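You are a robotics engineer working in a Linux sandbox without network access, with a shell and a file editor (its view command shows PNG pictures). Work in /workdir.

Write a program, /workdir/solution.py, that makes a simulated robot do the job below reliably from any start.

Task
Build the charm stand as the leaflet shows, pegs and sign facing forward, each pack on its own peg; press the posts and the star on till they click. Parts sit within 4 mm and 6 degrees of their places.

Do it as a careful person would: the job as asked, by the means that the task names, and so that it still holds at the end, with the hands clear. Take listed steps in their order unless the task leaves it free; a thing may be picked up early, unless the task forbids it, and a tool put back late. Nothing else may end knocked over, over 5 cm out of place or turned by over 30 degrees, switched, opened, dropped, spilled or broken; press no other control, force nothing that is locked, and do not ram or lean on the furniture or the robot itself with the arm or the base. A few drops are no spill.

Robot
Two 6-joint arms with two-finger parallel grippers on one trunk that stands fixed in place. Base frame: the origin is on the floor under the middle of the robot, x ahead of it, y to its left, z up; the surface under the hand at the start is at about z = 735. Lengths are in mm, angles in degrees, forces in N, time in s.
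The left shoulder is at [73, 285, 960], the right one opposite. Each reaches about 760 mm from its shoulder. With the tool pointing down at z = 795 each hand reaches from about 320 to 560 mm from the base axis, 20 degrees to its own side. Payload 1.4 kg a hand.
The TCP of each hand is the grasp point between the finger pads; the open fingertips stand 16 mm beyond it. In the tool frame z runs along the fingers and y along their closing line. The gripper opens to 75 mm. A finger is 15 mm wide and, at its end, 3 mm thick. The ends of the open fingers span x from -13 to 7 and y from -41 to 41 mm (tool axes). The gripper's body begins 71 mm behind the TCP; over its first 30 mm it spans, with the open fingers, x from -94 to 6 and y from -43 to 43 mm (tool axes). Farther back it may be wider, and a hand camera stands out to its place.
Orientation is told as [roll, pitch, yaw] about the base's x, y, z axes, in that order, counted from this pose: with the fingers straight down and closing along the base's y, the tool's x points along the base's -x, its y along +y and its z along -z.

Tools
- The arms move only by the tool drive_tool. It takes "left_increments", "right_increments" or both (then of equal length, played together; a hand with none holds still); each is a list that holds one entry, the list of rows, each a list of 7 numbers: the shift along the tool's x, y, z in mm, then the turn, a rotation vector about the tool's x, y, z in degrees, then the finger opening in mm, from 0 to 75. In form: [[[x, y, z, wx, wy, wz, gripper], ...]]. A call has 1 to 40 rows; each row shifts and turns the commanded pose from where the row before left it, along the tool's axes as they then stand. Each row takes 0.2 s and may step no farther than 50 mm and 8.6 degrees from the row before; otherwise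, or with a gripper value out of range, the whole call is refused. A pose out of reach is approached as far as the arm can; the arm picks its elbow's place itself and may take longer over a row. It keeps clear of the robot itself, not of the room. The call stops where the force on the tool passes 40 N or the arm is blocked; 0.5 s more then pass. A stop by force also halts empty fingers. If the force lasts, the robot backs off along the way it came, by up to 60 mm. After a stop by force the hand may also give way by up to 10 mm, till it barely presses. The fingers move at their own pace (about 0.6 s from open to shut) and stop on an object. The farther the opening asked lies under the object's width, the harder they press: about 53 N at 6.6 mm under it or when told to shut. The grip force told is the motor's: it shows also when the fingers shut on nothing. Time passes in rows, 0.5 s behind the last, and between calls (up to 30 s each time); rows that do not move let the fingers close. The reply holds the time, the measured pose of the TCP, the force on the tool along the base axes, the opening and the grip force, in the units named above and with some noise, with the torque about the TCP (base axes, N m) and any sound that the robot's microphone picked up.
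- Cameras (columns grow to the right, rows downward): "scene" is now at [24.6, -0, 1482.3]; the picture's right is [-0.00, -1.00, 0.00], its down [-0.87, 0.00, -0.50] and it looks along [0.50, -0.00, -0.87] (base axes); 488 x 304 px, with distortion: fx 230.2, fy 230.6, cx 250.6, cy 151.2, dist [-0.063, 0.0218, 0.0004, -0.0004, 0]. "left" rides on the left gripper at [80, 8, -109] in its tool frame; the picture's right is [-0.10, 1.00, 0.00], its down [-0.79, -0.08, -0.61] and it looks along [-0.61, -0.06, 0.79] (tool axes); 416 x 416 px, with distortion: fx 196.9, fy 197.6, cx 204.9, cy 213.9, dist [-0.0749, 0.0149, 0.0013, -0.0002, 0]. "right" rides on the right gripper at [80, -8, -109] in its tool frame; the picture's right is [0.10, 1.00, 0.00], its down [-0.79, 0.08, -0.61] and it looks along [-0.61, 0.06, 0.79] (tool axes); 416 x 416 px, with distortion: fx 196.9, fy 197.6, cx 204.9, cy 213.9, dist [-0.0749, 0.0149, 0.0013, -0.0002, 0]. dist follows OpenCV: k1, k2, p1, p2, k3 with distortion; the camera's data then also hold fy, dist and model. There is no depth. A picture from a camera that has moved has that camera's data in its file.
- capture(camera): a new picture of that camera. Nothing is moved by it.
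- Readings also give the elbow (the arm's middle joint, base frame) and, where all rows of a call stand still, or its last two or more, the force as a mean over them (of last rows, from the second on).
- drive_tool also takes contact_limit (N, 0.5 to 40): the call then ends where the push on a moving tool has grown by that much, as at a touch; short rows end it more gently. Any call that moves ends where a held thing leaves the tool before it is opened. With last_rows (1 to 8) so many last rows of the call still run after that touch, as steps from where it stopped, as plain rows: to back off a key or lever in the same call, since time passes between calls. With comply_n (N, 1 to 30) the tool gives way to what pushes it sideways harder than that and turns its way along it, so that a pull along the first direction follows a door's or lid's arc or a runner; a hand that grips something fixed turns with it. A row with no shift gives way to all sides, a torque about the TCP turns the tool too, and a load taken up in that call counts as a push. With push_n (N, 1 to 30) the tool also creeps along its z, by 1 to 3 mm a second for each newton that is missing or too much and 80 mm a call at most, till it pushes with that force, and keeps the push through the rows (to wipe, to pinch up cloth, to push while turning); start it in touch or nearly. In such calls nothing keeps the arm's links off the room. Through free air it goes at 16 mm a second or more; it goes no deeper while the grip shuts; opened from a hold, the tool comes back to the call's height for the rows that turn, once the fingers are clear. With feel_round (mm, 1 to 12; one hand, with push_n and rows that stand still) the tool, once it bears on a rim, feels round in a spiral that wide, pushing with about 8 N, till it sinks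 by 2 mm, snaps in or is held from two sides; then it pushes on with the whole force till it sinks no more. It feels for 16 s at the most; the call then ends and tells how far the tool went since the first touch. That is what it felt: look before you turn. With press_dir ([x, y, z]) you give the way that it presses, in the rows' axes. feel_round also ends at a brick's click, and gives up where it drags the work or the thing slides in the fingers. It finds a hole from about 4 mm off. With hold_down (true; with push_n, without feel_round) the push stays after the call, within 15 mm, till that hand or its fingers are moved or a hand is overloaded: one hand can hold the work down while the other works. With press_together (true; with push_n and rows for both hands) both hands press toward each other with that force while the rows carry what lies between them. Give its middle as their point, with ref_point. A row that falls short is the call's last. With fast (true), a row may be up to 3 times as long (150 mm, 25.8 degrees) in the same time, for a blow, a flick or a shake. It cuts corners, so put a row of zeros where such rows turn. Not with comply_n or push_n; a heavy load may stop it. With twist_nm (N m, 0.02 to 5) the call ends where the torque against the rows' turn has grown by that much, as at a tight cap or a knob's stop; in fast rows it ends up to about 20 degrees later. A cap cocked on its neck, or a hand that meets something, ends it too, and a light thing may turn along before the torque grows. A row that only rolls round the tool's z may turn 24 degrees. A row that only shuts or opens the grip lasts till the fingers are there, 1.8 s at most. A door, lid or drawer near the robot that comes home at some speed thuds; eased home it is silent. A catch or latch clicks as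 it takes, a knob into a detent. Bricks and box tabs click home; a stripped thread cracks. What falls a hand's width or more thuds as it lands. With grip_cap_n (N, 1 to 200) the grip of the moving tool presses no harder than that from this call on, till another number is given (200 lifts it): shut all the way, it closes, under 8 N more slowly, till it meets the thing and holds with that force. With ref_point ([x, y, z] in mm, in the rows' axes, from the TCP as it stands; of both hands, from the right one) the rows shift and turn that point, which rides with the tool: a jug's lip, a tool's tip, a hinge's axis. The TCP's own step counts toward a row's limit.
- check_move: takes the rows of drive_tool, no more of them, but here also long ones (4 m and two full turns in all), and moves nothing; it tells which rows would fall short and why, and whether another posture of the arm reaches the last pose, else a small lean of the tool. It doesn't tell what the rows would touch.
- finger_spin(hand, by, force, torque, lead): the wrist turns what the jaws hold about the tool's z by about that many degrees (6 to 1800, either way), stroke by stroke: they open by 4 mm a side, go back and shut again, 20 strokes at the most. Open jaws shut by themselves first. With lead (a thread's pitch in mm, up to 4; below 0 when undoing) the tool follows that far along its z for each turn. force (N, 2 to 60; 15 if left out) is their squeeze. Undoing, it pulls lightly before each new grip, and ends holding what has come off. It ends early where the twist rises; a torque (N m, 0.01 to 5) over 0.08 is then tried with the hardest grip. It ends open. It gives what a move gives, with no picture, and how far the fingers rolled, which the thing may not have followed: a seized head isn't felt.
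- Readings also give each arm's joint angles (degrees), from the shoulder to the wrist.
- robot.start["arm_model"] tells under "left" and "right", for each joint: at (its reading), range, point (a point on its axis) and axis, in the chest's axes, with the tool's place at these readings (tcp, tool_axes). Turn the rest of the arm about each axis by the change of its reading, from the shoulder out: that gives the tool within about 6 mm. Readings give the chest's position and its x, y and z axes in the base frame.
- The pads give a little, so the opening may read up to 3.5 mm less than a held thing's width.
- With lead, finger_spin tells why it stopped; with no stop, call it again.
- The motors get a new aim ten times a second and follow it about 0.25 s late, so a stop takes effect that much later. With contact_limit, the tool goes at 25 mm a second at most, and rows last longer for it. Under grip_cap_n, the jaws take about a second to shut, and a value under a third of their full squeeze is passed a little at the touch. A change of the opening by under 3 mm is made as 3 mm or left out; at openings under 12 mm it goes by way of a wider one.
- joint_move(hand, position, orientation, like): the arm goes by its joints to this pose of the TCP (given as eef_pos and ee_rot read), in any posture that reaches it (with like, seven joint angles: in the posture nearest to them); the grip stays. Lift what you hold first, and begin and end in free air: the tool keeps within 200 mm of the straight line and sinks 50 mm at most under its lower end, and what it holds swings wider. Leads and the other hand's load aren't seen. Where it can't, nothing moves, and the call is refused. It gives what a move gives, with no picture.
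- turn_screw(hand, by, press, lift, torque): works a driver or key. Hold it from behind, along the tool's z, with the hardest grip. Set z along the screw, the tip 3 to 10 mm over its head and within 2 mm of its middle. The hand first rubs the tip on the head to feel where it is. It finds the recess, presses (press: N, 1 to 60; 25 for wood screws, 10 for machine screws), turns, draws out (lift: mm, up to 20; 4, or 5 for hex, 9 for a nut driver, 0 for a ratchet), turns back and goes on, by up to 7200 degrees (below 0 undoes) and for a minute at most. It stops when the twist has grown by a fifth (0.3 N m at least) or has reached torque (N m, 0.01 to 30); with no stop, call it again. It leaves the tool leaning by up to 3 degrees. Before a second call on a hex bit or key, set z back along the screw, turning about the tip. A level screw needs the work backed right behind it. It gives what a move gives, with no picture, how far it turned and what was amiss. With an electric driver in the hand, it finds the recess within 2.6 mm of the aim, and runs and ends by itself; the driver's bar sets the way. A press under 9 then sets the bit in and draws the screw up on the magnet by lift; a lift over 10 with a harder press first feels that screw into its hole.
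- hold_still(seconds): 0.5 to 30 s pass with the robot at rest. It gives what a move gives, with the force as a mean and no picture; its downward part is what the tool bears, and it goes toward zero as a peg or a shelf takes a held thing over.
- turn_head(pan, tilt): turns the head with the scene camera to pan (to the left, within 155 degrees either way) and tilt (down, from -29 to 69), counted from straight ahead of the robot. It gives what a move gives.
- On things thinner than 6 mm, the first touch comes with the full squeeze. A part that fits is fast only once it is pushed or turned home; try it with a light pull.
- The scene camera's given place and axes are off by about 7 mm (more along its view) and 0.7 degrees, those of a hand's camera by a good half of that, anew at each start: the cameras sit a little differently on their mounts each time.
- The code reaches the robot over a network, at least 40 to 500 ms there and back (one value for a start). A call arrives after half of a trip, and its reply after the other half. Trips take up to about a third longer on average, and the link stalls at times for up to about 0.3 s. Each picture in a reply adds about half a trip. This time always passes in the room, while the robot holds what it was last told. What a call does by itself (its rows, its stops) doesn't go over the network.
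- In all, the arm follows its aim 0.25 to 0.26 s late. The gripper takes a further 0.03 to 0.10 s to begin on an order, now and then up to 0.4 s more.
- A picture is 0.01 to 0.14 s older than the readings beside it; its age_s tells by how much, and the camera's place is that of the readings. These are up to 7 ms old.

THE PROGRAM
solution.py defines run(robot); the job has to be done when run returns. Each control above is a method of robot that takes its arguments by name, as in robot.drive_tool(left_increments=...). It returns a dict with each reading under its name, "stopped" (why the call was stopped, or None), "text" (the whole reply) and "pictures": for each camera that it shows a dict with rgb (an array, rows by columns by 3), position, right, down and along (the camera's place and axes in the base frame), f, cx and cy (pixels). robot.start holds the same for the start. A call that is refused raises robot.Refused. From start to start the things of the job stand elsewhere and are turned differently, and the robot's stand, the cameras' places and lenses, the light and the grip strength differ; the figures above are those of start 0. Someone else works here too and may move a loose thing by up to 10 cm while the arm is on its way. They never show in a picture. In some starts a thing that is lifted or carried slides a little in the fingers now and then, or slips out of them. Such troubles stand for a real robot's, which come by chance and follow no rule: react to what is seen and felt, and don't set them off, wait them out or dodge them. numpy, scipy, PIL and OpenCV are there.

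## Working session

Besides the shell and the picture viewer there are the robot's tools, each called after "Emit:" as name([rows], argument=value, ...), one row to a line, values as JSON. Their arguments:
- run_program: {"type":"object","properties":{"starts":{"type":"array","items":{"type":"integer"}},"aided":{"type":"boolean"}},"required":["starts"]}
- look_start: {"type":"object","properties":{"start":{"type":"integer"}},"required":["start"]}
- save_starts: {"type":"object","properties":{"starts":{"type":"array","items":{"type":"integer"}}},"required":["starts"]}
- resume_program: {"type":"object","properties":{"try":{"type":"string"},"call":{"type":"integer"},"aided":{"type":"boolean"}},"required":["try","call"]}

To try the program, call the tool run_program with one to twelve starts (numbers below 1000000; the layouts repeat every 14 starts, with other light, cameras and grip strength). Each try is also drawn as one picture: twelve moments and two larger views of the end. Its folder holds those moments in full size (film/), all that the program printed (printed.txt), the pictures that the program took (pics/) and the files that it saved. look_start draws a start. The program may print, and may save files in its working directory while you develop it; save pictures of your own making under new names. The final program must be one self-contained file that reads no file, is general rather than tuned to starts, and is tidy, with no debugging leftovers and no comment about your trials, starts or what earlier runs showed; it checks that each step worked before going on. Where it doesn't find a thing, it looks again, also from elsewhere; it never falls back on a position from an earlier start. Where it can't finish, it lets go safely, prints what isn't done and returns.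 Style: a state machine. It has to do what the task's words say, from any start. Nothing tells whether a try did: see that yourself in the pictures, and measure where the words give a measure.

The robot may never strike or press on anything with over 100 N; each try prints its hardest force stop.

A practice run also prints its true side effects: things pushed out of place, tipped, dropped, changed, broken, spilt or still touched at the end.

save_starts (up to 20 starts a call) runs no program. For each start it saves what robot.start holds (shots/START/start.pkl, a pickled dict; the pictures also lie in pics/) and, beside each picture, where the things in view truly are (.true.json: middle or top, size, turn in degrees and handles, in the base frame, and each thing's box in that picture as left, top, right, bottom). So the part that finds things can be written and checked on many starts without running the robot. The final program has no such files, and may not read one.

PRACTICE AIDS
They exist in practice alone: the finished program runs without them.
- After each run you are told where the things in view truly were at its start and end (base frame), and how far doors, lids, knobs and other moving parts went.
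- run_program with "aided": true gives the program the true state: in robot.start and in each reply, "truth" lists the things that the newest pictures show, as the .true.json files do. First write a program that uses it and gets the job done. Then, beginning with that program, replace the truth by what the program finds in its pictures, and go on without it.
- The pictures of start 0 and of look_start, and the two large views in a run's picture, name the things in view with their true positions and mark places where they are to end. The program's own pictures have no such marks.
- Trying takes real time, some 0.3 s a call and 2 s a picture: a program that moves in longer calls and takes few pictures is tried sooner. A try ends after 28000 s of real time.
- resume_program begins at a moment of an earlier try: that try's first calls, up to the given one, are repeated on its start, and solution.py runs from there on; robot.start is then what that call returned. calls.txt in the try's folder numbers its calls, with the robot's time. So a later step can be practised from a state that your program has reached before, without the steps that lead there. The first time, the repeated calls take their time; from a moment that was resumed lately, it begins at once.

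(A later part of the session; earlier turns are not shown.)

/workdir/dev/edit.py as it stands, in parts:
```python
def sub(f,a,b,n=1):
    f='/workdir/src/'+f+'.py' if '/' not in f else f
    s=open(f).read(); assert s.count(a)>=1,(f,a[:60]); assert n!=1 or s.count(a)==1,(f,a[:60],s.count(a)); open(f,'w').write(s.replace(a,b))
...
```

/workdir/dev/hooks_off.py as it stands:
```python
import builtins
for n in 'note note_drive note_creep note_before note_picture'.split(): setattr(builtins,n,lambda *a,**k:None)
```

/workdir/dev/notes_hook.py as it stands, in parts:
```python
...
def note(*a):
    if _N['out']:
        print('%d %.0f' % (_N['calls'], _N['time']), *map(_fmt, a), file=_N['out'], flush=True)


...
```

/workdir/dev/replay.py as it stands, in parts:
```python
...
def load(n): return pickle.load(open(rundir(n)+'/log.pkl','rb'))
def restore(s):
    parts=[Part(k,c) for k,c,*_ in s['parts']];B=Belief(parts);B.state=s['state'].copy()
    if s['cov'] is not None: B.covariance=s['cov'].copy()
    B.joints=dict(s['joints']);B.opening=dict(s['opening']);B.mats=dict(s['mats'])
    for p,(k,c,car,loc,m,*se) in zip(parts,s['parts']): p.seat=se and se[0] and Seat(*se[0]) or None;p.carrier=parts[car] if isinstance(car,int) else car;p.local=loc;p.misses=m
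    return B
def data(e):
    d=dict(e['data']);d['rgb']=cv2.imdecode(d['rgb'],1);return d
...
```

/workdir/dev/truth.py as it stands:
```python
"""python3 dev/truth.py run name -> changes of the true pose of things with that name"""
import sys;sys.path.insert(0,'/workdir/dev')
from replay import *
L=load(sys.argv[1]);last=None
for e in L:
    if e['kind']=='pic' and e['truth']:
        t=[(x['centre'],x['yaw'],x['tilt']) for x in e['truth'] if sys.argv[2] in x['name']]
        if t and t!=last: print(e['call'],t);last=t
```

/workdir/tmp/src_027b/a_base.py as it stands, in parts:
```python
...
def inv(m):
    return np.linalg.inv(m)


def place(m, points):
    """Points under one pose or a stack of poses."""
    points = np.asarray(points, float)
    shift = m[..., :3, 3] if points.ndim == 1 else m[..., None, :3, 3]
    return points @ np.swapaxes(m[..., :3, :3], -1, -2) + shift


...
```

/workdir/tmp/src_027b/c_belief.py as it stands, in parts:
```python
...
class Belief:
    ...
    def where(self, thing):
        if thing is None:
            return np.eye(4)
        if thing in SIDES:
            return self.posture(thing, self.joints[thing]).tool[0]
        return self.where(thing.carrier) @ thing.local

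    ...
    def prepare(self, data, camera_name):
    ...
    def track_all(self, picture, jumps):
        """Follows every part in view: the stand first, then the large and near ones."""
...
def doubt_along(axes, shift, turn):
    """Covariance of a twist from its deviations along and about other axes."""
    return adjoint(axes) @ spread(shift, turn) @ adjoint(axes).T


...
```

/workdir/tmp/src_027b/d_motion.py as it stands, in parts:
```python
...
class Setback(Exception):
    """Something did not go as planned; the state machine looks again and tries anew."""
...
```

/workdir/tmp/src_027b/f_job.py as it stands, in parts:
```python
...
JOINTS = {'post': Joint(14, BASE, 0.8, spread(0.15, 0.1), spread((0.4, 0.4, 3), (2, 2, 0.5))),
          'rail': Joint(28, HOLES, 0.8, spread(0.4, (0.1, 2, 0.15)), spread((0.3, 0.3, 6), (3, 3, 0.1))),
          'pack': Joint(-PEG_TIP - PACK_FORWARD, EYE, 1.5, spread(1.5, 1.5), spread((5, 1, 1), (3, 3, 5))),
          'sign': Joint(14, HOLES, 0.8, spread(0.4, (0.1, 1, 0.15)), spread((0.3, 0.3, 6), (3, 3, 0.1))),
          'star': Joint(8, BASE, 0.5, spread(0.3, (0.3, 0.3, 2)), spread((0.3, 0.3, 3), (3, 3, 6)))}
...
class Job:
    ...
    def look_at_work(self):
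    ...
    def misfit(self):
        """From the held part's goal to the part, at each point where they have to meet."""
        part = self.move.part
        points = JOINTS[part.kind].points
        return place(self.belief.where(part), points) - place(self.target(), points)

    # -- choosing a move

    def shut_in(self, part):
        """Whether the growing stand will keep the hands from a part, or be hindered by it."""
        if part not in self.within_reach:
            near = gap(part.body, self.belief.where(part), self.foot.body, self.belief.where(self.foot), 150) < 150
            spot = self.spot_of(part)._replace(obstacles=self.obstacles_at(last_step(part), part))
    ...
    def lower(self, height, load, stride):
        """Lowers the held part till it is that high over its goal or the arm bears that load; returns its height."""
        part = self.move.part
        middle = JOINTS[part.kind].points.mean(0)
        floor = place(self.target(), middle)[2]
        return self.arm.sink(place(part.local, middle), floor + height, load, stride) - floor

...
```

```bash
cd /workdir && cat src/b_vision.py; cat dev/show.sh; cat tmp/v4.py; cat tmp/u1.py
```

```text
from a_base import *  # dev


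# ---------------------------------------------------------------- pictures

# Each colour is a stretch in (log red/green, log blue/green), counted from the mat's colour.
COLOURS = {'mat': [(0.03, -0.04), (-0.08, 0.1)], 'white': [(0.11, -0.14), (0.15, -0.19)],
           'wood': [(0.23, -0.33), (0.42, -0.66)], 'gold': [(0.24, -0.48), (0.36, -1.0)],
           'yellow': [(0.28, -0.65), (0.42, -2.0)], 'red': [(0.85, 0.02), (1.9, 0.2)],
           'pink': [(0.32, -0.03), (0.75, 0.08)], 'purple': [(0.22, 0.2), (0.55, 0.65)],
           'blue': [(-0.24, 0.26), (-0.9, 0.65)], 'teal': [(-0.25, -0.13), (-1.0, -0.14)],
           'green': [(-0.14, -0.33), (-0.7, -0.8)]}
DIRECTIONS = 12

Marks = namedtuple('Marks', 'points along edge weight spots share')
Fit = namedtuple('Fit', 'pose covariance edges colour share')


class Picture:
    """One camera picture, with its lens and the maps that models are scored on."""

    def __init__(self, data):
        self.focal = np.array([data['f'], data.get('fy', data['f'])])
        self.middle = np.array([data['cx'], data['cy']])
        self.lens = np.array(data['dist'], float)
        u, _, v = np.linalg.svd(np.array([data['right'], data['down'], data['along']]).T)
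        self.given = frame(*(u @ v).T, data['position'])
        rgb = np.asarray(data['rgb'], np.float32)
        self.size = np.array(rgb.shape[1::-1])
        self.light = 255 * (rgb / 255) ** 2.2
        self.log = np.log(rgb + 10)
        self.chroma = cv2.GaussianBlur(self.log[..., [0, 2]] - self.log[..., [1]], (0, 0), 0.6)
        self.camera = self.pose = self.arms = self.mat = None  # the belief fills these in
        self.maps = {}

    def project(self, points):
        depth = np.maximum(points[..., 2], 1e-3)
        x, y = points[..., 0] / depth, points[..., 1] / depth
        r2 = np.minimum(x * x + y * y, 4)
        k1, k2, p1, p2, k3 = self.lens
        gain = 1 + r2 * (k1 + r2 * (k2 + r2 * k3))
        return np.stack([x * gain + 2 * p1 * x * y + p2 * (r2 + 2 * x * x),
                         y * gain + p1 * (r2 + 2 * y * y) + 2 * p2 * x * y], -1) * self.focal + self.middle

    def on_plane(self, camera, pixels, z):
        """Where the pixels' rays meet the level plane at that height; far away if they don't."""
        flat = (np.asarray(pixels, float) - self.middle) / self.focal
        rays = at_height(cv2.undistortPoints(flat[:, None], np.eye(3), self.lens)[:, 0], 1) @ camera[:3, :3].T
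        return camera[:3, 3] + rays * (abs(camera[2, 3] - z) / np.maximum(-rays[:, 2], 1e-3))[:, None]

    def shows(self, points):
        pixels = self.project(points)
        return (points[:, 2] > 20) & (pixels > 4).all(1) & (pixels < self.size - 5).all(1)

    def covered(self, things):
        """A mask of the pixels that bodies at their poses in the world take up."""
        mask = np.zeros(self.size[::-1], np.uint8)
        for body, at in things:
            for corners in body.corners:
                points = place(inv(self.pose) @ at, corners)
                if points[:, 2].min() > 10:
                    cv2.fillConvexPoly(mask, cv2.convexHull(np.int32(self.project(points).round())), 1)
        return mask > 0

    def lookup(self, layers, pixels, layer=0, outside=0.25):
        at = np.round(pixels).astype(int)
        inside = (at >= 0).all(-1) & (at < self.size).all(-1)
        at = np.clip(at, 0, self.size - 1)
        return np.where(inside, layers[layer, at[..., 1], at[..., 0]], outside)

    def edge_maps(self, blur):
        """For each direction, how clearly an edge lies across it (0 to 1)."""
        if 'edges' not in self.maps:
            grey = self.log.mean(2, keepdims=True)
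            smooth = cv2.GaussianBlur(0.6 * grey + 1.6 * (self.log - grey), (0, 0), 0.7)
            dx, dy = cv2.Sobel(smooth, -1, 1, 0) / 8, cv2.Sobel(smooth, -1, 0, 1) / 8
            xx, xy, yy = (dx * dx).sum(2), (dx * dy).sum(2), (dy * dy).sum(2)
            self.maps['edges'] = []
            for angle in np.arange(DIRECTIONS, dtype=np.float32) * np.float32(np.pi / DIRECTIONS):
                c, s = np.cos(angle), np.sin(angle)
                power = np.maximum(xx * c * c + 2 * xy * c * s + yy * s * s, 0)
                power *= (power / (xx + yy + 1e-9)) ** 6
                self.maps['edges'].append(power / (power + 0.035 ** 2))
        if blur not in self.maps:
            layers = np.array([cv2.GaussianBlur(layer, (0, 0), blur) for layer in self.maps['edges']])
            self.maps[blur] = np.minimum(layers * (1 + blur ** 2 / 2) ** 0.5, 1)
        return self.maps[blur]

    def colour_map(self, colour, blur=0.5):
        """How well each pixel agrees with a colour, against the colour that suits it best (0 to 1)."""
        if 'misfits' not in self.maps:
            chroma, misfits = self.chroma - self.mat.astype(np.float32), {}
            for name, ends in COLOURS.items():
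                a, b = np.float32(ends)
                t = np.clip((chroma - a) @ (b - a) / ((b - a) @ (b - a)), 0, 1)
                misfits[name] = np.linalg.norm(chroma - a - t[..., None] * (b - a), axis=2)
            least = np.min(list(misfits.values()), 0)
            self.maps['misfits'] = {name: misfit - least for name, misfit in misfits.items()}
        if (colour, blur) not in self.maps:
            agreement = np.exp(-(self.maps['misfits'][colour] / 0.09) ** 2)
            self.maps[colour, blur] = cv2.GaussianBlur(agreement, (0, 0), blur)[None]
        return self.maps[colour, blur]

    def patches(self, colour, taken):
        """A mask of where a colour shows outside the mask `taken`, with labels and other small gaps filled."""
        shown = (self.colour_map(colour, 1.0)[0] > 0.45) & ~taken
        return (cv2.morphologyEx(np.uint8(shown), cv2.MORPH_CLOSE, np.ones((9, 9))) > 0) & ~taken

    def nearest_edges(self, pixels, normals, reach):
        """Offset along each normal to the edge found there, and that edge's contrast."""
        steps = np.arange(-reach - 1, reach + 1.01, 0.5)
        profile = 0
        for aside in (-1, 0, 1):
            at = (pixels + aside * normals[:, ::-1] * (-1, 1))[:, None] + normals[:, None] * steps[:, None]
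            profile = profile + cv2.remap(self.light, np.float32(at), None, cv2.INTER_CUBIC,
                                          borderMode=cv2.BORDER_REPLICATE) / 3
        slope = np.linalg.norm(profile[:, 3:] - profile[:, :-3], axis=2) / 1.5
        slope = slope / np.sqrt(np.maximum(profile.mean((1, 2)), 8) / 60)[:, None]
        steps = (steps[3:] + steps[:-3])[1:-1] / 2
        before, here, after = slope[:, :-2], slope[:, 1:-1], slope[:, 2:]
        merit = ((here >= before) & (here > after)) * np.minimum(here, 15) * np.exp(-0.5 * (steps / (0.6 * reach)) ** 2)
        best = np.arange(len(pixels)), merit.argmax(1)
        a, b, c = before[best], here[best], after[best]
        found = merit[best] > 0
        return found * (steps[best[1]] + 0.25 * (a - c) / np.minimum(a - 2 * b + c, -1e-6)), found * b


def screens(body, seen_from, grow=0.0):
    """A body's pieces as planes in a camera's frame, for telling what they hide."""
    planes = body.pieces @ inv(seen_from)
    planes[..., 3] -= grow
    return planes


def hidden(points, planes):
    if not len(planes) or not len(points):
        return np.zeros(len(points), bool)
    rate = np.tensordot(points, planes[..., :3], (1, 2))
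    crossing = -planes[..., 3] / np.where(abs(rate) < 1e-9, 1e-9, rate)
    enter = np.where(rate < 0, crossing, 0).max(2)
    leave = np.where(rate >= 0, crossing, 1).min(2)
    return (np.maximum(enter, 0) < np.minimum(leave, 1)).any(1)


def visible_marks(picture, body, seen, others, step):
    """Points on the body's edges, `step` pixels apart, and its spots, as far as the camera sees them."""
    a, b, normal, other_normal, rounded = np.split(body.edges, [3, 6, 9, 12], 1)
    view = inv(seen)[:3, 3] - (a + b) / 2
    facing, other_facing = (normal * view).sum(1), (other_normal * view).sum(1)
    outline = facing * other_facing < 0
    shown = np.where(rounded[:, 0] > 0, outline, np.maximum(facing, other_facing) > 0)
    length = np.linalg.norm(picture.project(place(seen, a)) - picture.project(place(seen, b)), axis=1)
    counts = np.clip(np.round(length / step), 1, 80).astype(int) * shown
    edge = np.repeat(np.arange(len(counts)), counts)
    fraction = (np.arange(len(edge)) - np.repeat(np.cumsum(counts) - counts, counts) + 0.5) / counts[edge]
    points = a[edge] + (b - a)[edge] * fraction[:, None]
    own = ~hidden(place(seen, points), screens(body, seen, -0.15))
    points, edge = points[own], edge[own]
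    weight = np.where(outline[edge], 1.0, 0.4) * np.minimum(length / np.maximum(counts, 1) / step, 1)[edge]
    spots = body.spots.reshape(-1, 3)
    every = place(seen, np.r_[points, spots])
    clear = picture.shows(every)
    clear[clear] = ~hidden(every[clear], others)
    clear, clear_spots = clear[:len(points)], clear[len(points):]
    return Marks(points[clear], unit(b - a)[edge[clear]], edge[clear], weight[clear], spots[clear_spots],
                 weight[clear].sum() / max(weight.sum(), 1e-6))


def pixel_motion(picture, seen, points):
    """Pixels of points on a body, and how they change with a twist of that body."""
    pixels = picture.project(place(seen, points))
    shift = np.stack([picture.project(place(seen, points + 0.01 * axis)) - pixels for axis in np.eye(3)], -1) / 0.01
    return pixels, np.concatenate([shift, np.cross(points[:, None], shift)], -1)


def edge_normals(picture, seen, marks):
    along = picture.project(place(seen, marks.points + 0.1 * marks.along)) - picture.project(place(seen, marks.points))
    return unit(along)[:, ::-1] * (1, -1)


def agreement(picture, colour, marks, normals, pixels, blur):
    """Edge and colour scores for sets of pixels, which hold the edge points first and then the spots."""
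    count = len(marks.points)
    direction = np.round(np.arctan2(normals[:, 1], normals[:, 0]) / np.pi * DIRECTIONS).astype(int) % DIRECTIONS
    edges = picture.lookup(picture.edge_maps(blur), pixels[..., :count, :], direction) @ marks.weight / marks.weight.sum()
    if not len(marks.spots):
        return edges, np.full_like(edges, 0.5)
    return edges, picture.lookup(picture.colour_map(colour, blur), pixels[..., count:, :]).mean(-1)


def search_pose(picture, colour, marks, seen, covariance, random):
    """The best twist of the body within its uncertainty, by shrinking clouds of samples."""
    pixels, motion = pixel_motion(picture, seen, np.r_[marks.points, marks.spots])
    root = np.linalg.cholesky(covariance)
    motion = motion @ root
    doubt = np.linalg.norm(motion, axis=(1, 2)).mean()
    if doubt < 0.8:
        return np.zeros(6)
    normals = edge_normals(picture, seen, marks)
    cloud = random.normal(size=(int(np.clip(300 * doubt, 400, 4000)), 6))
    for blur in [b for b in (4.0, 4.0, 2.5, 2.5, 1.5, 1.5, 0.7, 0.7) if b < max(doubt / 1.5, 1.6)]:
        edges, hue = agreement(picture, colour, marks, normals, pixels + np.tensordot(cloud, motion, (1, 2)), blur)
        best = cloud[np.argsort(0.003 * (cloud ** 2).sum(1) - edges - 0.4 * hue)[:30]]
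        cloud = np.r_[best, np.repeat(best, 16, 0) + random.normal(size=(480, 6)) * min(0.8 * blur / doubt, 0.5)]
    return root @ best[0]


def fit_body(picture, body, colour, seen, covariance, others, random):
    """Fits a body to a picture from its expected pose in the camera's frame; None if too little shows."""
    size = picture.focal[0] * body.radius / np.linalg.norm(place(seen, body.centre))
    marks = visible_marks(picture, body, seen, others, np.clip(size / 12, 2, 8))
    if marks.weight.sum() < 6:
        return None
    twist = search_pose(picture, colour, marks, seen, covariance, random)
    prior = block_diag(np.linalg.inv(covariance), 1)
    # The seventh unknown is the body's size: blur makes it seem a little larger or smaller, as if nearer or farther.
    swell = (place(seen, body.centre) @ seen[:3, :3]) * 0.35 / body.radius
    for reach in (3, 2, 1.5, 1.5):
        fitted = twisted(seen, twist)
        marks = visible_marks(picture, body, fitted, others, 2)
        if marks.weight.sum() < 6:
            return None
        pixels, motion = pixel_motion(picture, fitted, marks.points)
        normals = edge_normals(picture, fitted, marks)
        offsets, contrast = picture.nearest_edges(pixels, normals, reach)
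        slope = np.einsum('ni,nij->nj', normals, motion)
        slope = np.c_[slope, slope[:, :3] @ swell]
        shared_error = 0.15 ** 2 + 0.2 ** 2 * (slope[:, :3] ** 2).sum(1)
        change = np.zeros(7)
        for _ in range(4):
            misfit = (offsets - slope @ change) / (reach / 4)
            weight = marks.weight ** 0.5 * contrast ** 2 / (contrast ** 2 + 36) / (1 + misfit ** 2) ** 2 / 0.4 ** 2
            if reach < 2:
                weight /= 1 + shared_error * np.bincount(marks.edge, weight)[marks.edge]
            information = prior + slope.T @ (slope * weight[:, None])
            change = np.linalg.solve(information, slope.T @ (weight * offsets) - prior[:, :6] @ twist)
        twist = twist_between(seen, twisted(fitted, change[:6]))
    fitted = twisted(seen, twist)
    pixels = picture.project(place(fitted, np.r_[marks.points, marks.spots]))
    scores = agreement(picture, colour, marks, normals, pixels, 0.7)
    return Fit(fitted, np.linalg.inv(information)[:6, :6], *scores, marks.share)


def merit(fit):
    return -1.0 if fit is None else fit.edges + 0.4 * fit.colour


def convincing(fit):
    return fit is not None and fit.edges > 0.3 and fit.colour > 0.3 and merit(fit) > 0.6


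def rough_places(picture, body, colour, rests, taken, inside, most):
    """Likely poses of a body that rests on the table in one of the given ways, best first.

    Other things, which may hide some of it, show in the mask `taken`.
    """
    camera = picture.pose
    shown = picture.patches(colour, taken)
    rows, columns = np.nonzero(shown | taken & (cv2.blur(np.float32(shown), (41, 41)) > 0.03))
    if not len(rows):
        return []
    found = []
    for rest, yaws in rests:
        middle = place(rest, body.spots.mean(0))
        cell = np.clip(body.radius / 20, 3, 10)
        seeds = picture.on_plane(camera, np.c_[columns, rows], TABLE + middle[2])
        seeds = np.unique(np.round(seeds[inside(seeds), :2] / cell), axis=0) * cell
        tiles = np.unique(seeds // 150, axis=0, return_inverse=True)[1].ravel()
        for tile, yaw in itertools.product(np.unique(tiles), yaws):
            spots = at_height(seeds[tiles == tile], TABLE)
            centre = spots.mean(0)
            turned = pose(centre, yaw * Z) @ pose(-middle * (1, 1, 0)) @ rest
            seen = inv(camera) @ turned
            size = picture.focal[0] * body.radius / np.linalg.norm(seen[:3, 3])
            marks = visible_marks(picture, body, seen, [], max(size / 6, 2.5))
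            if marks.weight.sum() < 4:
                continue
            points = place(seen, np.r_[marks.points, marks.spots, body.filling]) + ((spots - centre) @ camera[:3, :3])[:, None]
            pixels, filling = np.split(picture.project(points), [-len(body.filling)], 1)
            edges, hue = agreement(picture, colour, marks, edge_normals(picture, seen, marks), pixels, 1.5)
            spill = 1 - picture.lookup((shown | taken)[None], filling, outside=1).mean(-1)
            score = edges + 0.2 * hue + 0.5 * (picture.lookup(shown[None], filling).mean(-1) - spill)
            found += [(score[i], pose(spots[i] - centre) @ turned) for i in np.argsort(-score)[:3]]
    found.sort(key=lambda entry: -entry[0])
    chosen = []
    for _, candidate in found[:15 * most]:
        near = [apart(*(at @ pose(body.centre) for at in (candidate, other))) for other in chosen]
        if not any(d < 6 and a < 20 for d, a in near) and sum(d < 15 for d, _ in near) < most - 6:
            chosen.append(candidate)
            if len(chosen) == most:
                break
    return chosen
#!/bin/bash
# dev/show.sh RUN START from to [pattern]
awk -v a=${3:-0} -v b=${4:-99999} '$1>=a && $1<=b' runs/$(printf %03d $1)_start$2/out.txt | grep -E "${5:-move|SETBACK|LOST|rethink|reply|REFUSED|FORCED|seek|peck|real|Error}" | grep -v -E "'snap'}|reply ..stops so|STATE rethink" | sed -E 's/ open[0-9]* back\[[^]]*\]//g; s/\[ +/[/g; s/  +/ /g; s/\. / /g; s/\.\]/]/g; s/^([0-9]+) [0-9]+ /\1 /; s/the commanded pose is now the measured one//; s/pitch/p/g; s/yaw/y/g; s/right/R/g; s/left/L/g' | cut -c1-${W:-150}
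import sys;sys.path[:0]=['/workdir/dev','/workdir/tmp']
from u1 import *
import t4
from f_job import *
for c in eval(sys.argv[1]):
    J=job_from('27:41',c);B=J.belief;J.move=None
    st=[p for p in B.parts if p.kind=='star'][0]
    print(c,B.where(st)[:3,3],J.step())
    t=time.time();s=J.plan();m=J.move
    print(s.__name__,m and (str(m.part),m.seat,t4.desc(m.take),t4.desc(m.leave),m.take.at[:3,3],m.leave.at[:3,3],any(m.take.grip is g for g in GRIPS[m.part.kind])),time.time()-t)
import sys,time;sys.path.insert(0,'/workdir/tmp');sys.path.insert(0,'/workdir/dev')
from replay import *
def job_from(run,call):
    L={e['call']:e for e in load(run) if e['kind']=='pic'}
    e=L[call];B=restore(e['after'] if e['after']['cov'] is not None else {**e['after'],'cov':e['before']['cov']})
    J=Job.__new__(Job);J.belief=B;J.parts=B.parts;J.foot=B.foot;J.planner=Planner(B);J.within_reach=set();J.moves=0;J.setbacks=0
    return J
if __name__=='__main__':
    J=job_from('22:17',488);B=J.belief
    p=[p for p in B.parts if p.colour=='pink'][0];p.fallen=True
    print(B.where(p))
    t=time.time();spot=J.spot_of(p);print(spot.way)
    for a in J.planner.accesses(p,[spot],8): print(a.hand,a.grip.width,a.cost,(a.at@a.grip.tool)[:3,2],(a.at@a.grip.tool)[:3,3])
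    print(J.relay(p,J.step()),time.time()-t)
```

```bash
cd /workdir && W=170 dev/show.sh 27 32 600 860 "move|SETBACK|LOST|inspect|closed|peck|rethink|sits|pic|line_up|jump" | head -120
```

```text
600 pic L *foot:92/50/14 *sign:97/81/44
600 line_up [1.6 -1 1 1.5 -1 3.1] [-0.5 -0.2 -0 ]
607 pic L *foot:92/50/13 *sign:96/84/44
607 line_up [0.6 -0.3 -0 0.8 -0.3 2.1] [-0.5 -0.3 0 ]
609 peck 0 -4.86 0.60 [0.9 -0.4 8.3 1.1 -0.4 9.9]
610 jump star [3.5 -0.8 0 ] [0 -0 -1.3] 0.55 0.91
610 pic L *foot:96/50/13 *sign:94/81/44
617 pic L *foot:91/9/28! *sign:96/92/67
617 sits sign 0.88 [-0.1 -0.1 0.5] [-0.2 -0.1 0 ]
617 sits sign 0.88 [-0.1 -0.1 0.5] [-0.2 -0.1 0 ]
618 pic scene *foot:81/99/76
618 move star star1@0 <R w8 at[579 -6 767] p30 y63 c2.1> <R w8 at[456 -4 982] p29 y90 c2.0>
621 pic R *foot:84/98/48 *star:85/99/100
623 pic R *foot:85/100/18 *star:83/99/100
631 closed 7.30
634 pic R *foot:92/54/37 *star:75/83/74
636 jump foot [-2.1 3.3 -0.6] [-0.1 0.3 0.6] 0.84 0.87
636 pic R *foot:86/0/41! *star:76/83/73
650 pic R *foot:86/0/44! *star:75/81/73
651 pic L 
651 line_up [1.3 2.4 -0.9] [-0.6 1.3 0.7]
662 pic R *foot:88/0/38! *star:75/82/74
663 pic L 
663 line_up [1.3 2.5 0.8] [0.3 0.1 0.8]
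666 pic R *foot:87/0/36! *star:74/84/74
667 pic L 
667 line_up [-0.4 0.6 -0.2] [0.3 0.2 0.8]
668 peck 0 1.21 3.30 [0.6 0.8 9.2]
678 pic R *foot:87/0/36! *star:75/84/74
679 pic L 
679 line_up [-0.3 -0.9 -1.6] [-0.3 0.3 0 ]
688 pic R *foot:86/0/39! *star:74/81/74
689 pic L 
689 line_up [1.6 1.2 -0.2] [-0.1 0.1 0.2]
694 pic R *foot:88/0/36! *star:73/82/74
695 pic L 
695 line_up [-0.2 0.1 0.7] [0.1 0.1 0.1]
697 peck 1 0.50 7.40 [0 0.6 8.5]
710 pic R *foot:86/0/36! *star:73/83/74
711 pic L 
711 line_up [0.7 0.1 -0.9] [-0.9 1.3 -0 ]
716 pic R *foot:87/0/37! *star:74/85/74
717 pic L 
717 line_up [0.9 0.6 0.5] [0.2 -0.2 -0 ]
720 pic R *foot:87/0/36! *star:75/83/73
721 pic L 
721 line_up [0.1 0.1 -0.1] [0.2 0 -0 ]
723 peck 2 0.41 8.30 [0.8 0.7 8.4]
739 pic R *foot:87/0/41! *star:75/83/73
740 pic L 
740 line_up [1.3 1.2 -0.7] [-0.2 1 0 ]
743 pic R *foot:87/0/41! *star:75/84/73
744 pic L 
744 line_up [0.3 0.6 -0.3] [-0.1 1 -0 ]
757 pic R *foot:86/0/41! *star:75/84/73
758 pic L 
758 line_up [1 0.9 -0.3] [-0.3 1.1 0.1]
775 pic R *foot:86/0/41! *star:75/83/72
776 pic L 
776 line_up [0.4 0.6 -0.5] [-0.2 1 0 ]
777 peck 3 1.59 4.30 [2.5 2.2 9.6]
793 SETBACK the R arm does not get to its place
795 pic scene *foot:83/99/32
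796 pic R *foot:86/0/40! *star:73/82/72
796 rethink star star1@0 <R w8 at[456 -4 984] p27 y89 c2.4>
799 pic R *foot:86/0/40! *star:74/82/72
810 pic R *foot:84/0/39! *star:76/82/72
811 pic L 
811 line_up [2.1 -0.4 -1.3] [-0.3 -0.2 0.1]
814 pic R *foot:86/0/38! *star:74/82/72
815 pic L 
815 line_up [1 -0.5 0 ] [-0.3 -0.3 0.1]
824 pic R *foot:86/0/37! *star:74/81/72
825 pic L 
825 line_up [1 0.3 -0.4] [-0.2 -0.3 0.2]
832 pic R *foot:87/0/37! *star:74/82/73
833 pic L 
833 line_up [0.6 0.1 -0.4] [-0.2 -0.3 0.1]
836 peck 0 -4.97 -0.10 [0.8 0.9 3 ]
848 pic R *foot:85/40/45 red:89/0/36!
849 pic scene *foot:83/99/30
852 pic L *foot:87/97/74 *sign:96/92/69 *rail:71/71/39 *rail:79/99/56 *red:86/81/97 *yell:85/93/98 *blue:90/84/97 *pink:85/98/98 *purp:85/94/98 *gree:87/97/97 *star:87/99
852 sits sign 0.76 [0.5 -0.2 0.3] [-0 -0.7 0.1]
852 sits rail 1.93 [1 -0.7 0.9] [-0.2 -3.4 0.1]
852 sits rail 1.48 [0.9 -0.6 0.3] [-0.2 -3.9 0.1]
852 sits red pack 1.26 [-0.5 -0.5 -1 ] [-0 -0.2 0 ]
852 sits yellow pack 1.42 [-0.8 -0.5 -0.8] [0.1 -0.2 0.3]
852 sits blue pack 1.09 [-0 -0.6 -0.8] [0 -0.4 0.3]
852 sits pink pack 0.66 [-0.8 0.3 -0.4] [0.3 0.6 0.7]
852 sits purple pack 1.73 [-1.2 -0.3 -0.7] [0 -0.4 0.2]
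852 sits green pack 1.08 [-0.3 -0.5 -0.7] [0 -0.3 0.2]
852 sits post 0.18 [0 0.1 0.1] [-0.1 0 -0.1]
852 sits post 0.22 [0 -0.1 0.2] [-0 -0 0]
852 sits post 0.46 [0.1 0.1 0.4] [-0 0.1 -0.1]
852 sits post 0.34 [0.2 -0.2 0.2] [0 0 0]
852 sits star 0.43 [0.2 -0.1 0.4] [-0.2 -0.5 -0.2]
853 sits post 0.18 [0 0.1 0.1] [-0.1 0 -0.1]
853 sits post 0.22 [0 -0.1 0.2] [-0 -0 0]
853 sits rail 1.48 [0.9 -0.6 0.3] [-0.2 -3.9 0.1]
853 sits red pack 1.26 [-0.5 -0.5 -1 ] [-0 -0.2 0 ]
853 sits yellow pack 1.42 [-0.8 -0.5 -0.8] [0.1 -0.2 0.3]
853 sits blue pack 1.09 [-0 -0.6 -0.8] [0 -0.4 0.3]
853 sits post 0.46 [0.1 0.1 0.4] [-0 0.1 -0.1]
853 sits post 0.34 [0.2 -0.2 0.2] [0 0 0]
853 sits rail 1.93 [1 -0.7 0.9] [-0.2 -3.4 0.1]
853 sits pink pack 0.66 [-0.8 0.3 -0.4] [0.3 0.6 0.7]
853 sits purple pack 1.73 [-1.2 -0.3 -0.7] [0 -0.4 0.2]
853 sits green pack 1.08 [-0.3 -0.5 -0.7] [0 -0.3 0.2]
853 sits sign 0.76 [0.5 -0.2 0.3] [-0 -0.7 0.1]
853 sits star 0.43 [0.2 -0.1 0.4] [-0.2 -0.5 -0.2]
```

```bash
cd /workdir && (time timeout 500 python3 tmp/t4.py "[6]") 2>&1 | tail -8
```

```text
6 31s built 14 missing [] 

real	0m32.695s
user	0m35.123s
sys	0m0.195s
```

```bash
cd /workdir && python3 dev/replay.py 27:32 "[650,651,836,848]" 1.6 2 && grep -n -E "^(63[6-9]|64[0-9]|65[01]) " runs/027_start32/out.txt | cut -c1-200 | head -40
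```

```text
757:636 1404    jump foot [-2.1  3.3 -0.6] [-0.1  0.3  0.6] 0.84 0.87
758:636 1404   pic right *foot:86/0/41! *star:76/83/73
759:636 1404 STATE fit_on
760:637 1411    run 13.87 [-0.2  5.2  0. ] [0.3 0.2 0.9] 1.00
761:638 1413    run 12.10 [-1.7  0.4  0. ] [-0.4  0.3  0.1] -0.90
762:639 1415    run 4.84 [2.3 1.2 0. ] [ 0.3 -0.7 -0.2] 1.40
763:641 1417    run -0.95 [2.8 1.1 0. ] [ 0.6 -1.3 -0.2] 3.50
764:643 1420    run 0.75 [-1.1 -1.7  0. ] [ 0.4 -1.1 -0.2] 1.00
765:645 1422    run -1.05 [2.1 1.1 0. ] [ 0.7 -1.4 -0.3] 3.30
766:647 1425    run -0.02 [-1.4 -0.5  0. ] [ 0.6 -1.2 -0.3] 0.70
767:649 1428    run 0.49 [-0.4  0.1  0. ] [ 0.5 -1.1 -0.3] 0.70
768:650 1428   pic right *foot:86/0/44! *star:75/81/73
769:651 1428   pic left 
770:651 1428 line_up [ 1.3  2.4 -0.9] [-0.6  1.3  0.7]
771:651 1428    run -0.85 [-1.3 -2.4  0. ] [ 0.7 -1.2 -0.7] 0.70
```

View /workdir/tmp/a.png

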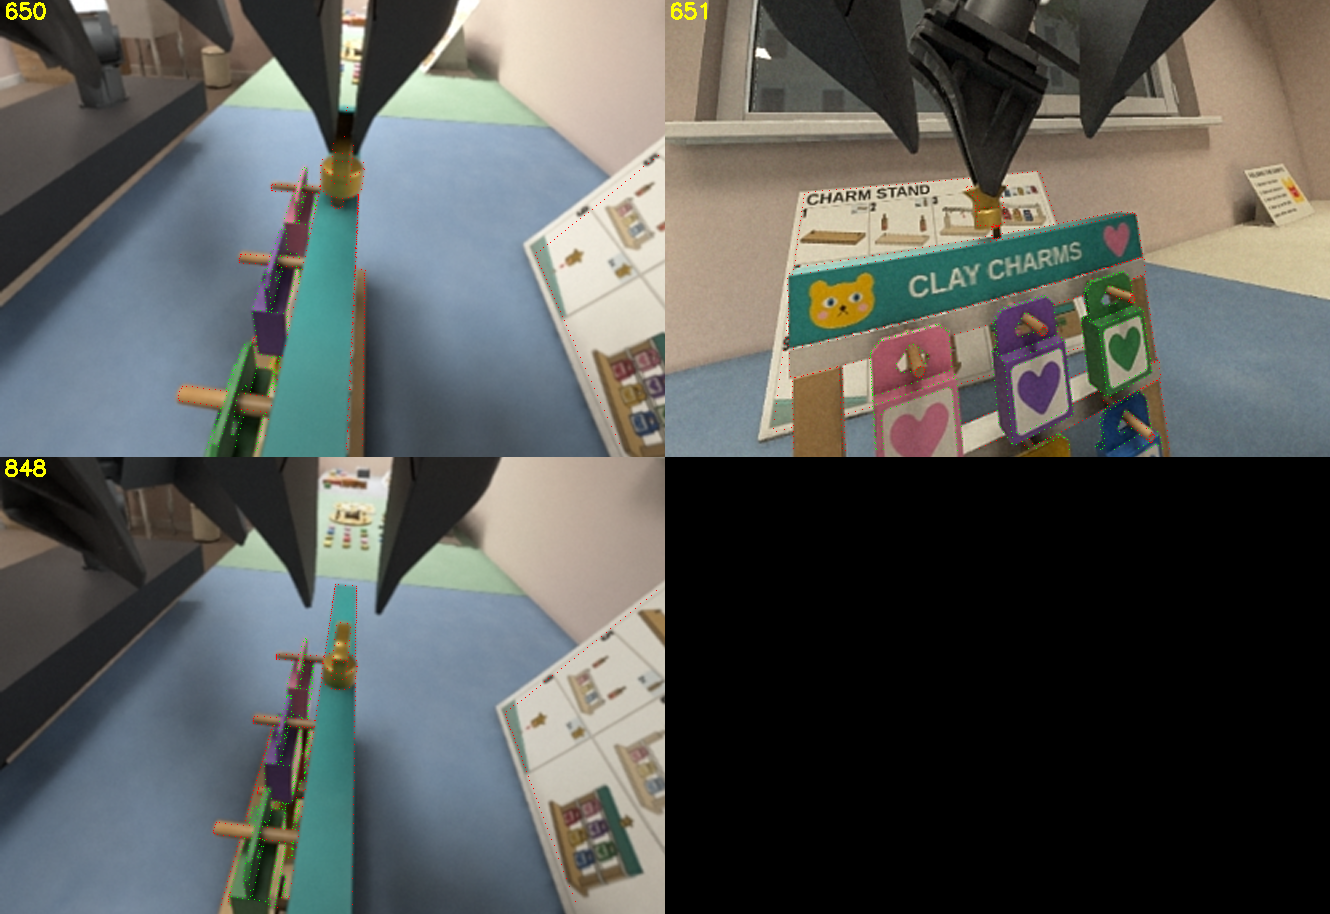

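```bash
cd /workdir && python3 dev/replay.py 27:32 "[667,695,721,776,815,833]" 7 3 "(175,100,235,165)"; python3 dev/truth.py 27:32 star | tail -30
```

```text
6 [([580.0, -4.0, 754.0], -115.0, 0)]
634 [([536.0, -26.0, 922.0], -117.0, 1)]
636 [([455.0, -2.0, 991.0], -92.0, 1)]
650 [([457.0, 5.0, 976.0], -91.0, 1)]
651 [([457.0, 5.0, 977.0], -91.0, 1)]
662 [([456.0, 4.0, 979.0], -91.0, 0)]
666 [([454.0, 2.0, 978.0], -91.0, 0)]
678 [([455.0, 1.0, 976.0], -92.0, 0)]
688 [([457.0, 3.0, 978.0], -92.0, 0)]
694 [([455.0, 2.0, 978.0], -92.0, 0)]
695 [([455.0, 2.0, 979.0], -92.0, 0)]
710 [([456.0, 2.0, 976.0], -92.0, 1)]
711 [([456.0, 2.0, 977.0], -92.0, 1)]
716 [([456.0, 2.0, 978.0], -92.0, 1)]
720 [([455.0, 2.0, 977.0], -92.0, 1)]
739 [([457.0, 4.0, 977.0], -92.0, 1)]
743 [([456.0, 3.0, 977.0], -92.0, 1)]
757 [([456.0, 4.0, 977.0], -92.0, 1)]
758 [([457.0, 4.0, 977.0], -92.0, 1)]
775 [([456.0, 3.0, 977.0], -92.0, 1)]
795 [([455.0, 1.0, 986.0], -92.0, 1)]
799 [([457.0, 2.0, 996.0], -92.0, 1)]
810 [([457.0, 1.0, 977.0], -92.0, 1)]
814 [([456.0, 1.0, 979.0], -92.0, 1)]
824 [([456.0, 2.0, 978.0], -92.0, 1)]
832 [([455.0, 2.0, 978.0], -92.0, 1)]
848 [([455.0, 1.0, 969.0], -92.0, 0)]
```

View /workdir/tmp/a.png

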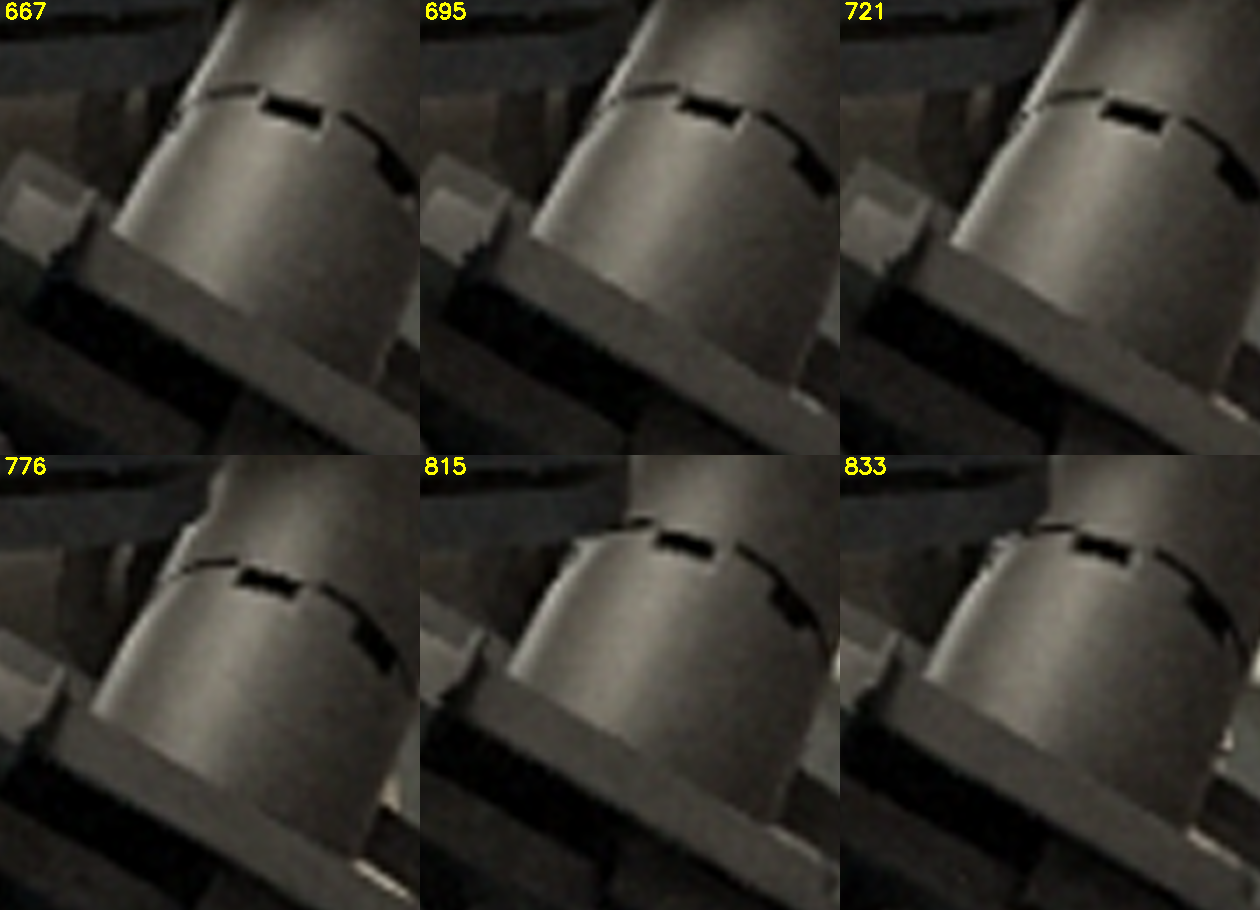

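```bash
cd /workdir && python3 dev/replay.py 27:32 "[667,695,721,776,815,833]" 7 3 "(175,235,235,300)"; cat tmp/v3.py
```

```text
import sys;sys.path.insert(0,'/workdir/dev')
from replay import *
L={e['call']:e for e in load('27:35') if e['kind']=='pic'}
for c in (851,863,871,884,936,1001):
    e=L[c];B=restore(e['before']);pic=B.prepare(data(e),e['camera'])
    st=[p for p in B.parts if p.kind=='star'][0];sg=[p for p in B.parts if p.kind=='sign'][0]
    t={x['name']:x for x in e['truth']};d=np.array(t['star topper']['centre'])-t['header sign']['centre']
    a=place(B.where(st),(0,0,19))-place(B.where(sg),(0,0,22))
    B.track_all(pic,{st:doubt_along(inv(st.local),(2.5,.4,2.5),(1,2,1))})
    print(c,d,a,place(B.where(st),(0,0,19))-place(B.where(sg),(0,0,22)),np.array(st.fit[2:]))
```

View /workdir/tmp/a.png

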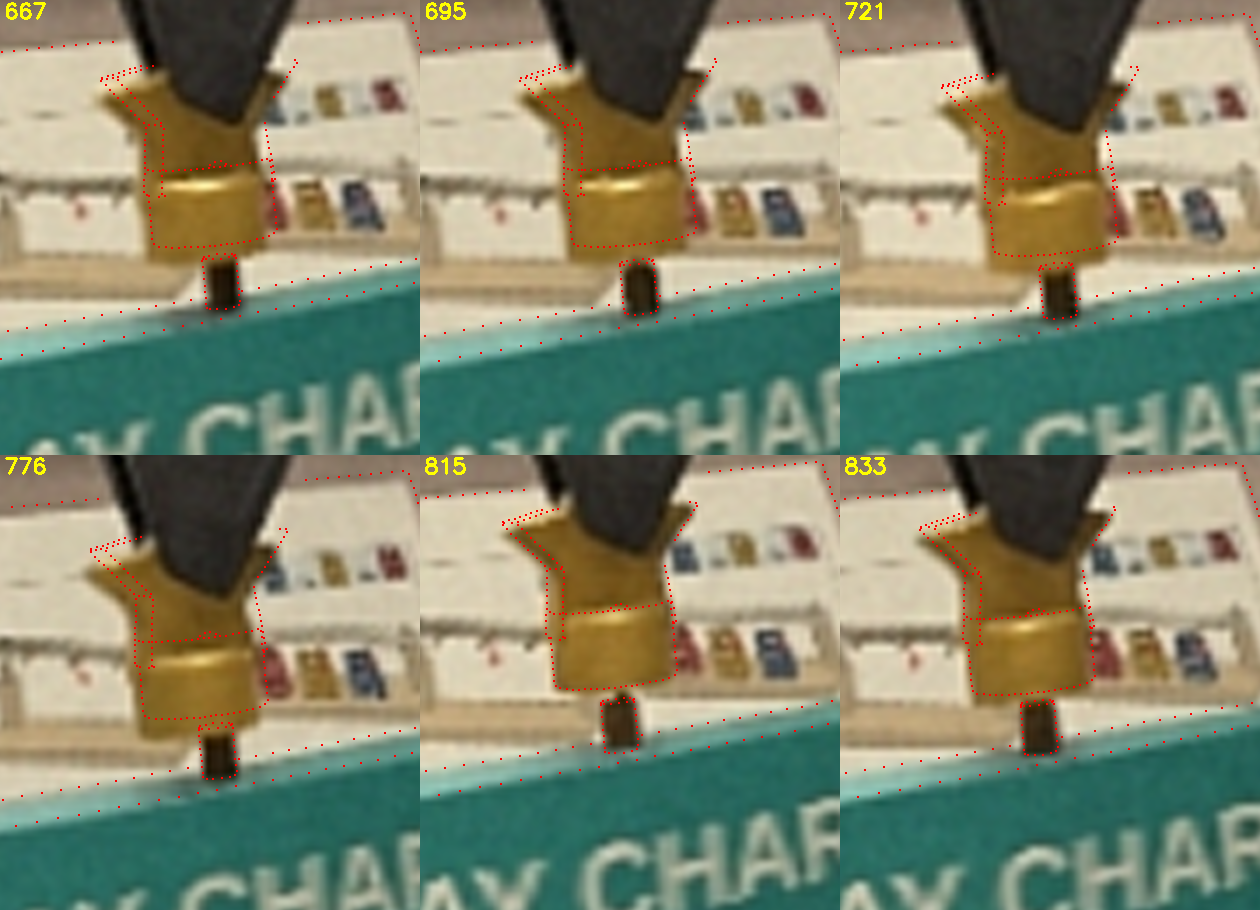

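```bash
cd /workdir && cat > tmp/v5.py <<'E'
import sys;sys.path.insert(0,'/workdir/dev')
from replay import *
L={e['call']:e for e in load('27:32') if e['kind']=='pic'}
for c in (651,663,667,679,695,711,721,744,776,815,833):
    e=L[c];B=restore(e['before']);pic=B.prepare(data(e),e['camera'])
    st=[p for p in B.parts if p.kind=='star'][0];sg=[p for p in B.parts if p.kind=='sign'][0]
    t={x['name']:x for x in e['truth']};d=np.array(t['star topper']['centre'])-t['header sign']['centre']
    a=place(B.where(st),(0,0,19))-place(B.where(sg),(0,0,22))
    B.track_all(pic,{st:doubt_along(inv(st.local),(2.5,1/2.4,2.5),(1,2,1))})
    print(c,d,a,place(B.where(st),(0,0,19))-place(B.where(sg),(0,0,22)),np.array(st.fit[2:]))
E
python3 tmp/v5.py
```

```text
651 [ 2.  5. 42.] [ 1.51  2.12 43.38] [ 1.47  4.75 40.86] [0.82 1.   0.75]
663 [ 1.  4. 44.] [ 1.11  2.42 44.71] [ 1.1   4.05 42.59] [0.85 1.   0.72]
667 [-1.  2. 43.] [-0.66  0.65 43.65] [-0.63  1.87 41.31] [0.82 1.   0.74]
679 [ 0.  1. 41.] [-0.48 -0.79 42.21] [-0.37  0.57 39.93] [0.83 1.   0.75]
695 [ 0.  2. 44.] [-0.49  0.01 44.58] [-0.38  1.22 42.1 ] [0.83 1.   0.75]
711 [ 1.  2. 42.] [ 0.88  0.01 42.99] [ 0.91  1.4  40.37] [0.85 1.   0.75]
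721 [ 0.  2. 42.] [-0.19 -0.3  43.69] [-0.16  1.06 41.13] [0.83 1.   0.75]
744 [ 1.  3. 42.] [ 0.74  1.07 43.67] [ 0.73  2.38 41.28] [0.83 1.   0.74]
776 [ 1.  3. 42.] [ 0.79  1.15 43.36] [ 0.83  2.76 40.73] [0.83 1.   0.75]
815 [ 1.  1. 44.] [ 0.59 -0.62 44.26] [ 0.58 -0.35 44.01] [0.82 1.   0.74]
833 [ 0.  2. 43.] [ 0.14  0.16 43.62] [ 0.18  0.91 42.49] [0.85 1.   0.74]
```

```bash
cd /workdir && python3 - <<'E'
import sys;sys.path.insert(0,'dev')
from edit import *
sub('src/f_job.py','''        part = self.move.part
        self.look_at_work()
        note('started', self.misfit().ravel())  # dev
        if self.misfit()[:, 2].max() > JOINTS[part.kind].depth - 2:
            raise Setback(f'one end of the {part} does not go on')
''','''        part = self.move.part
        depth = JOINTS[part.kind].depth
        self.look_at_work()
        if self.misfit()[:, 2].max() > depth - 2:
            self.lower(depth - 7, self.free + 3, 3)
            self.look_at_work()
        note('started', self.misfit().ravel())  # dev
        if self.misfit()[:, 2].max() > depth - 2:
            raise Setback(f'one end of the {part} does not go on')
''')
E
python3 dev/build.py && python3 -c "import solution" && cp -r src tmp/src_028
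```

```text
2623 lines
```

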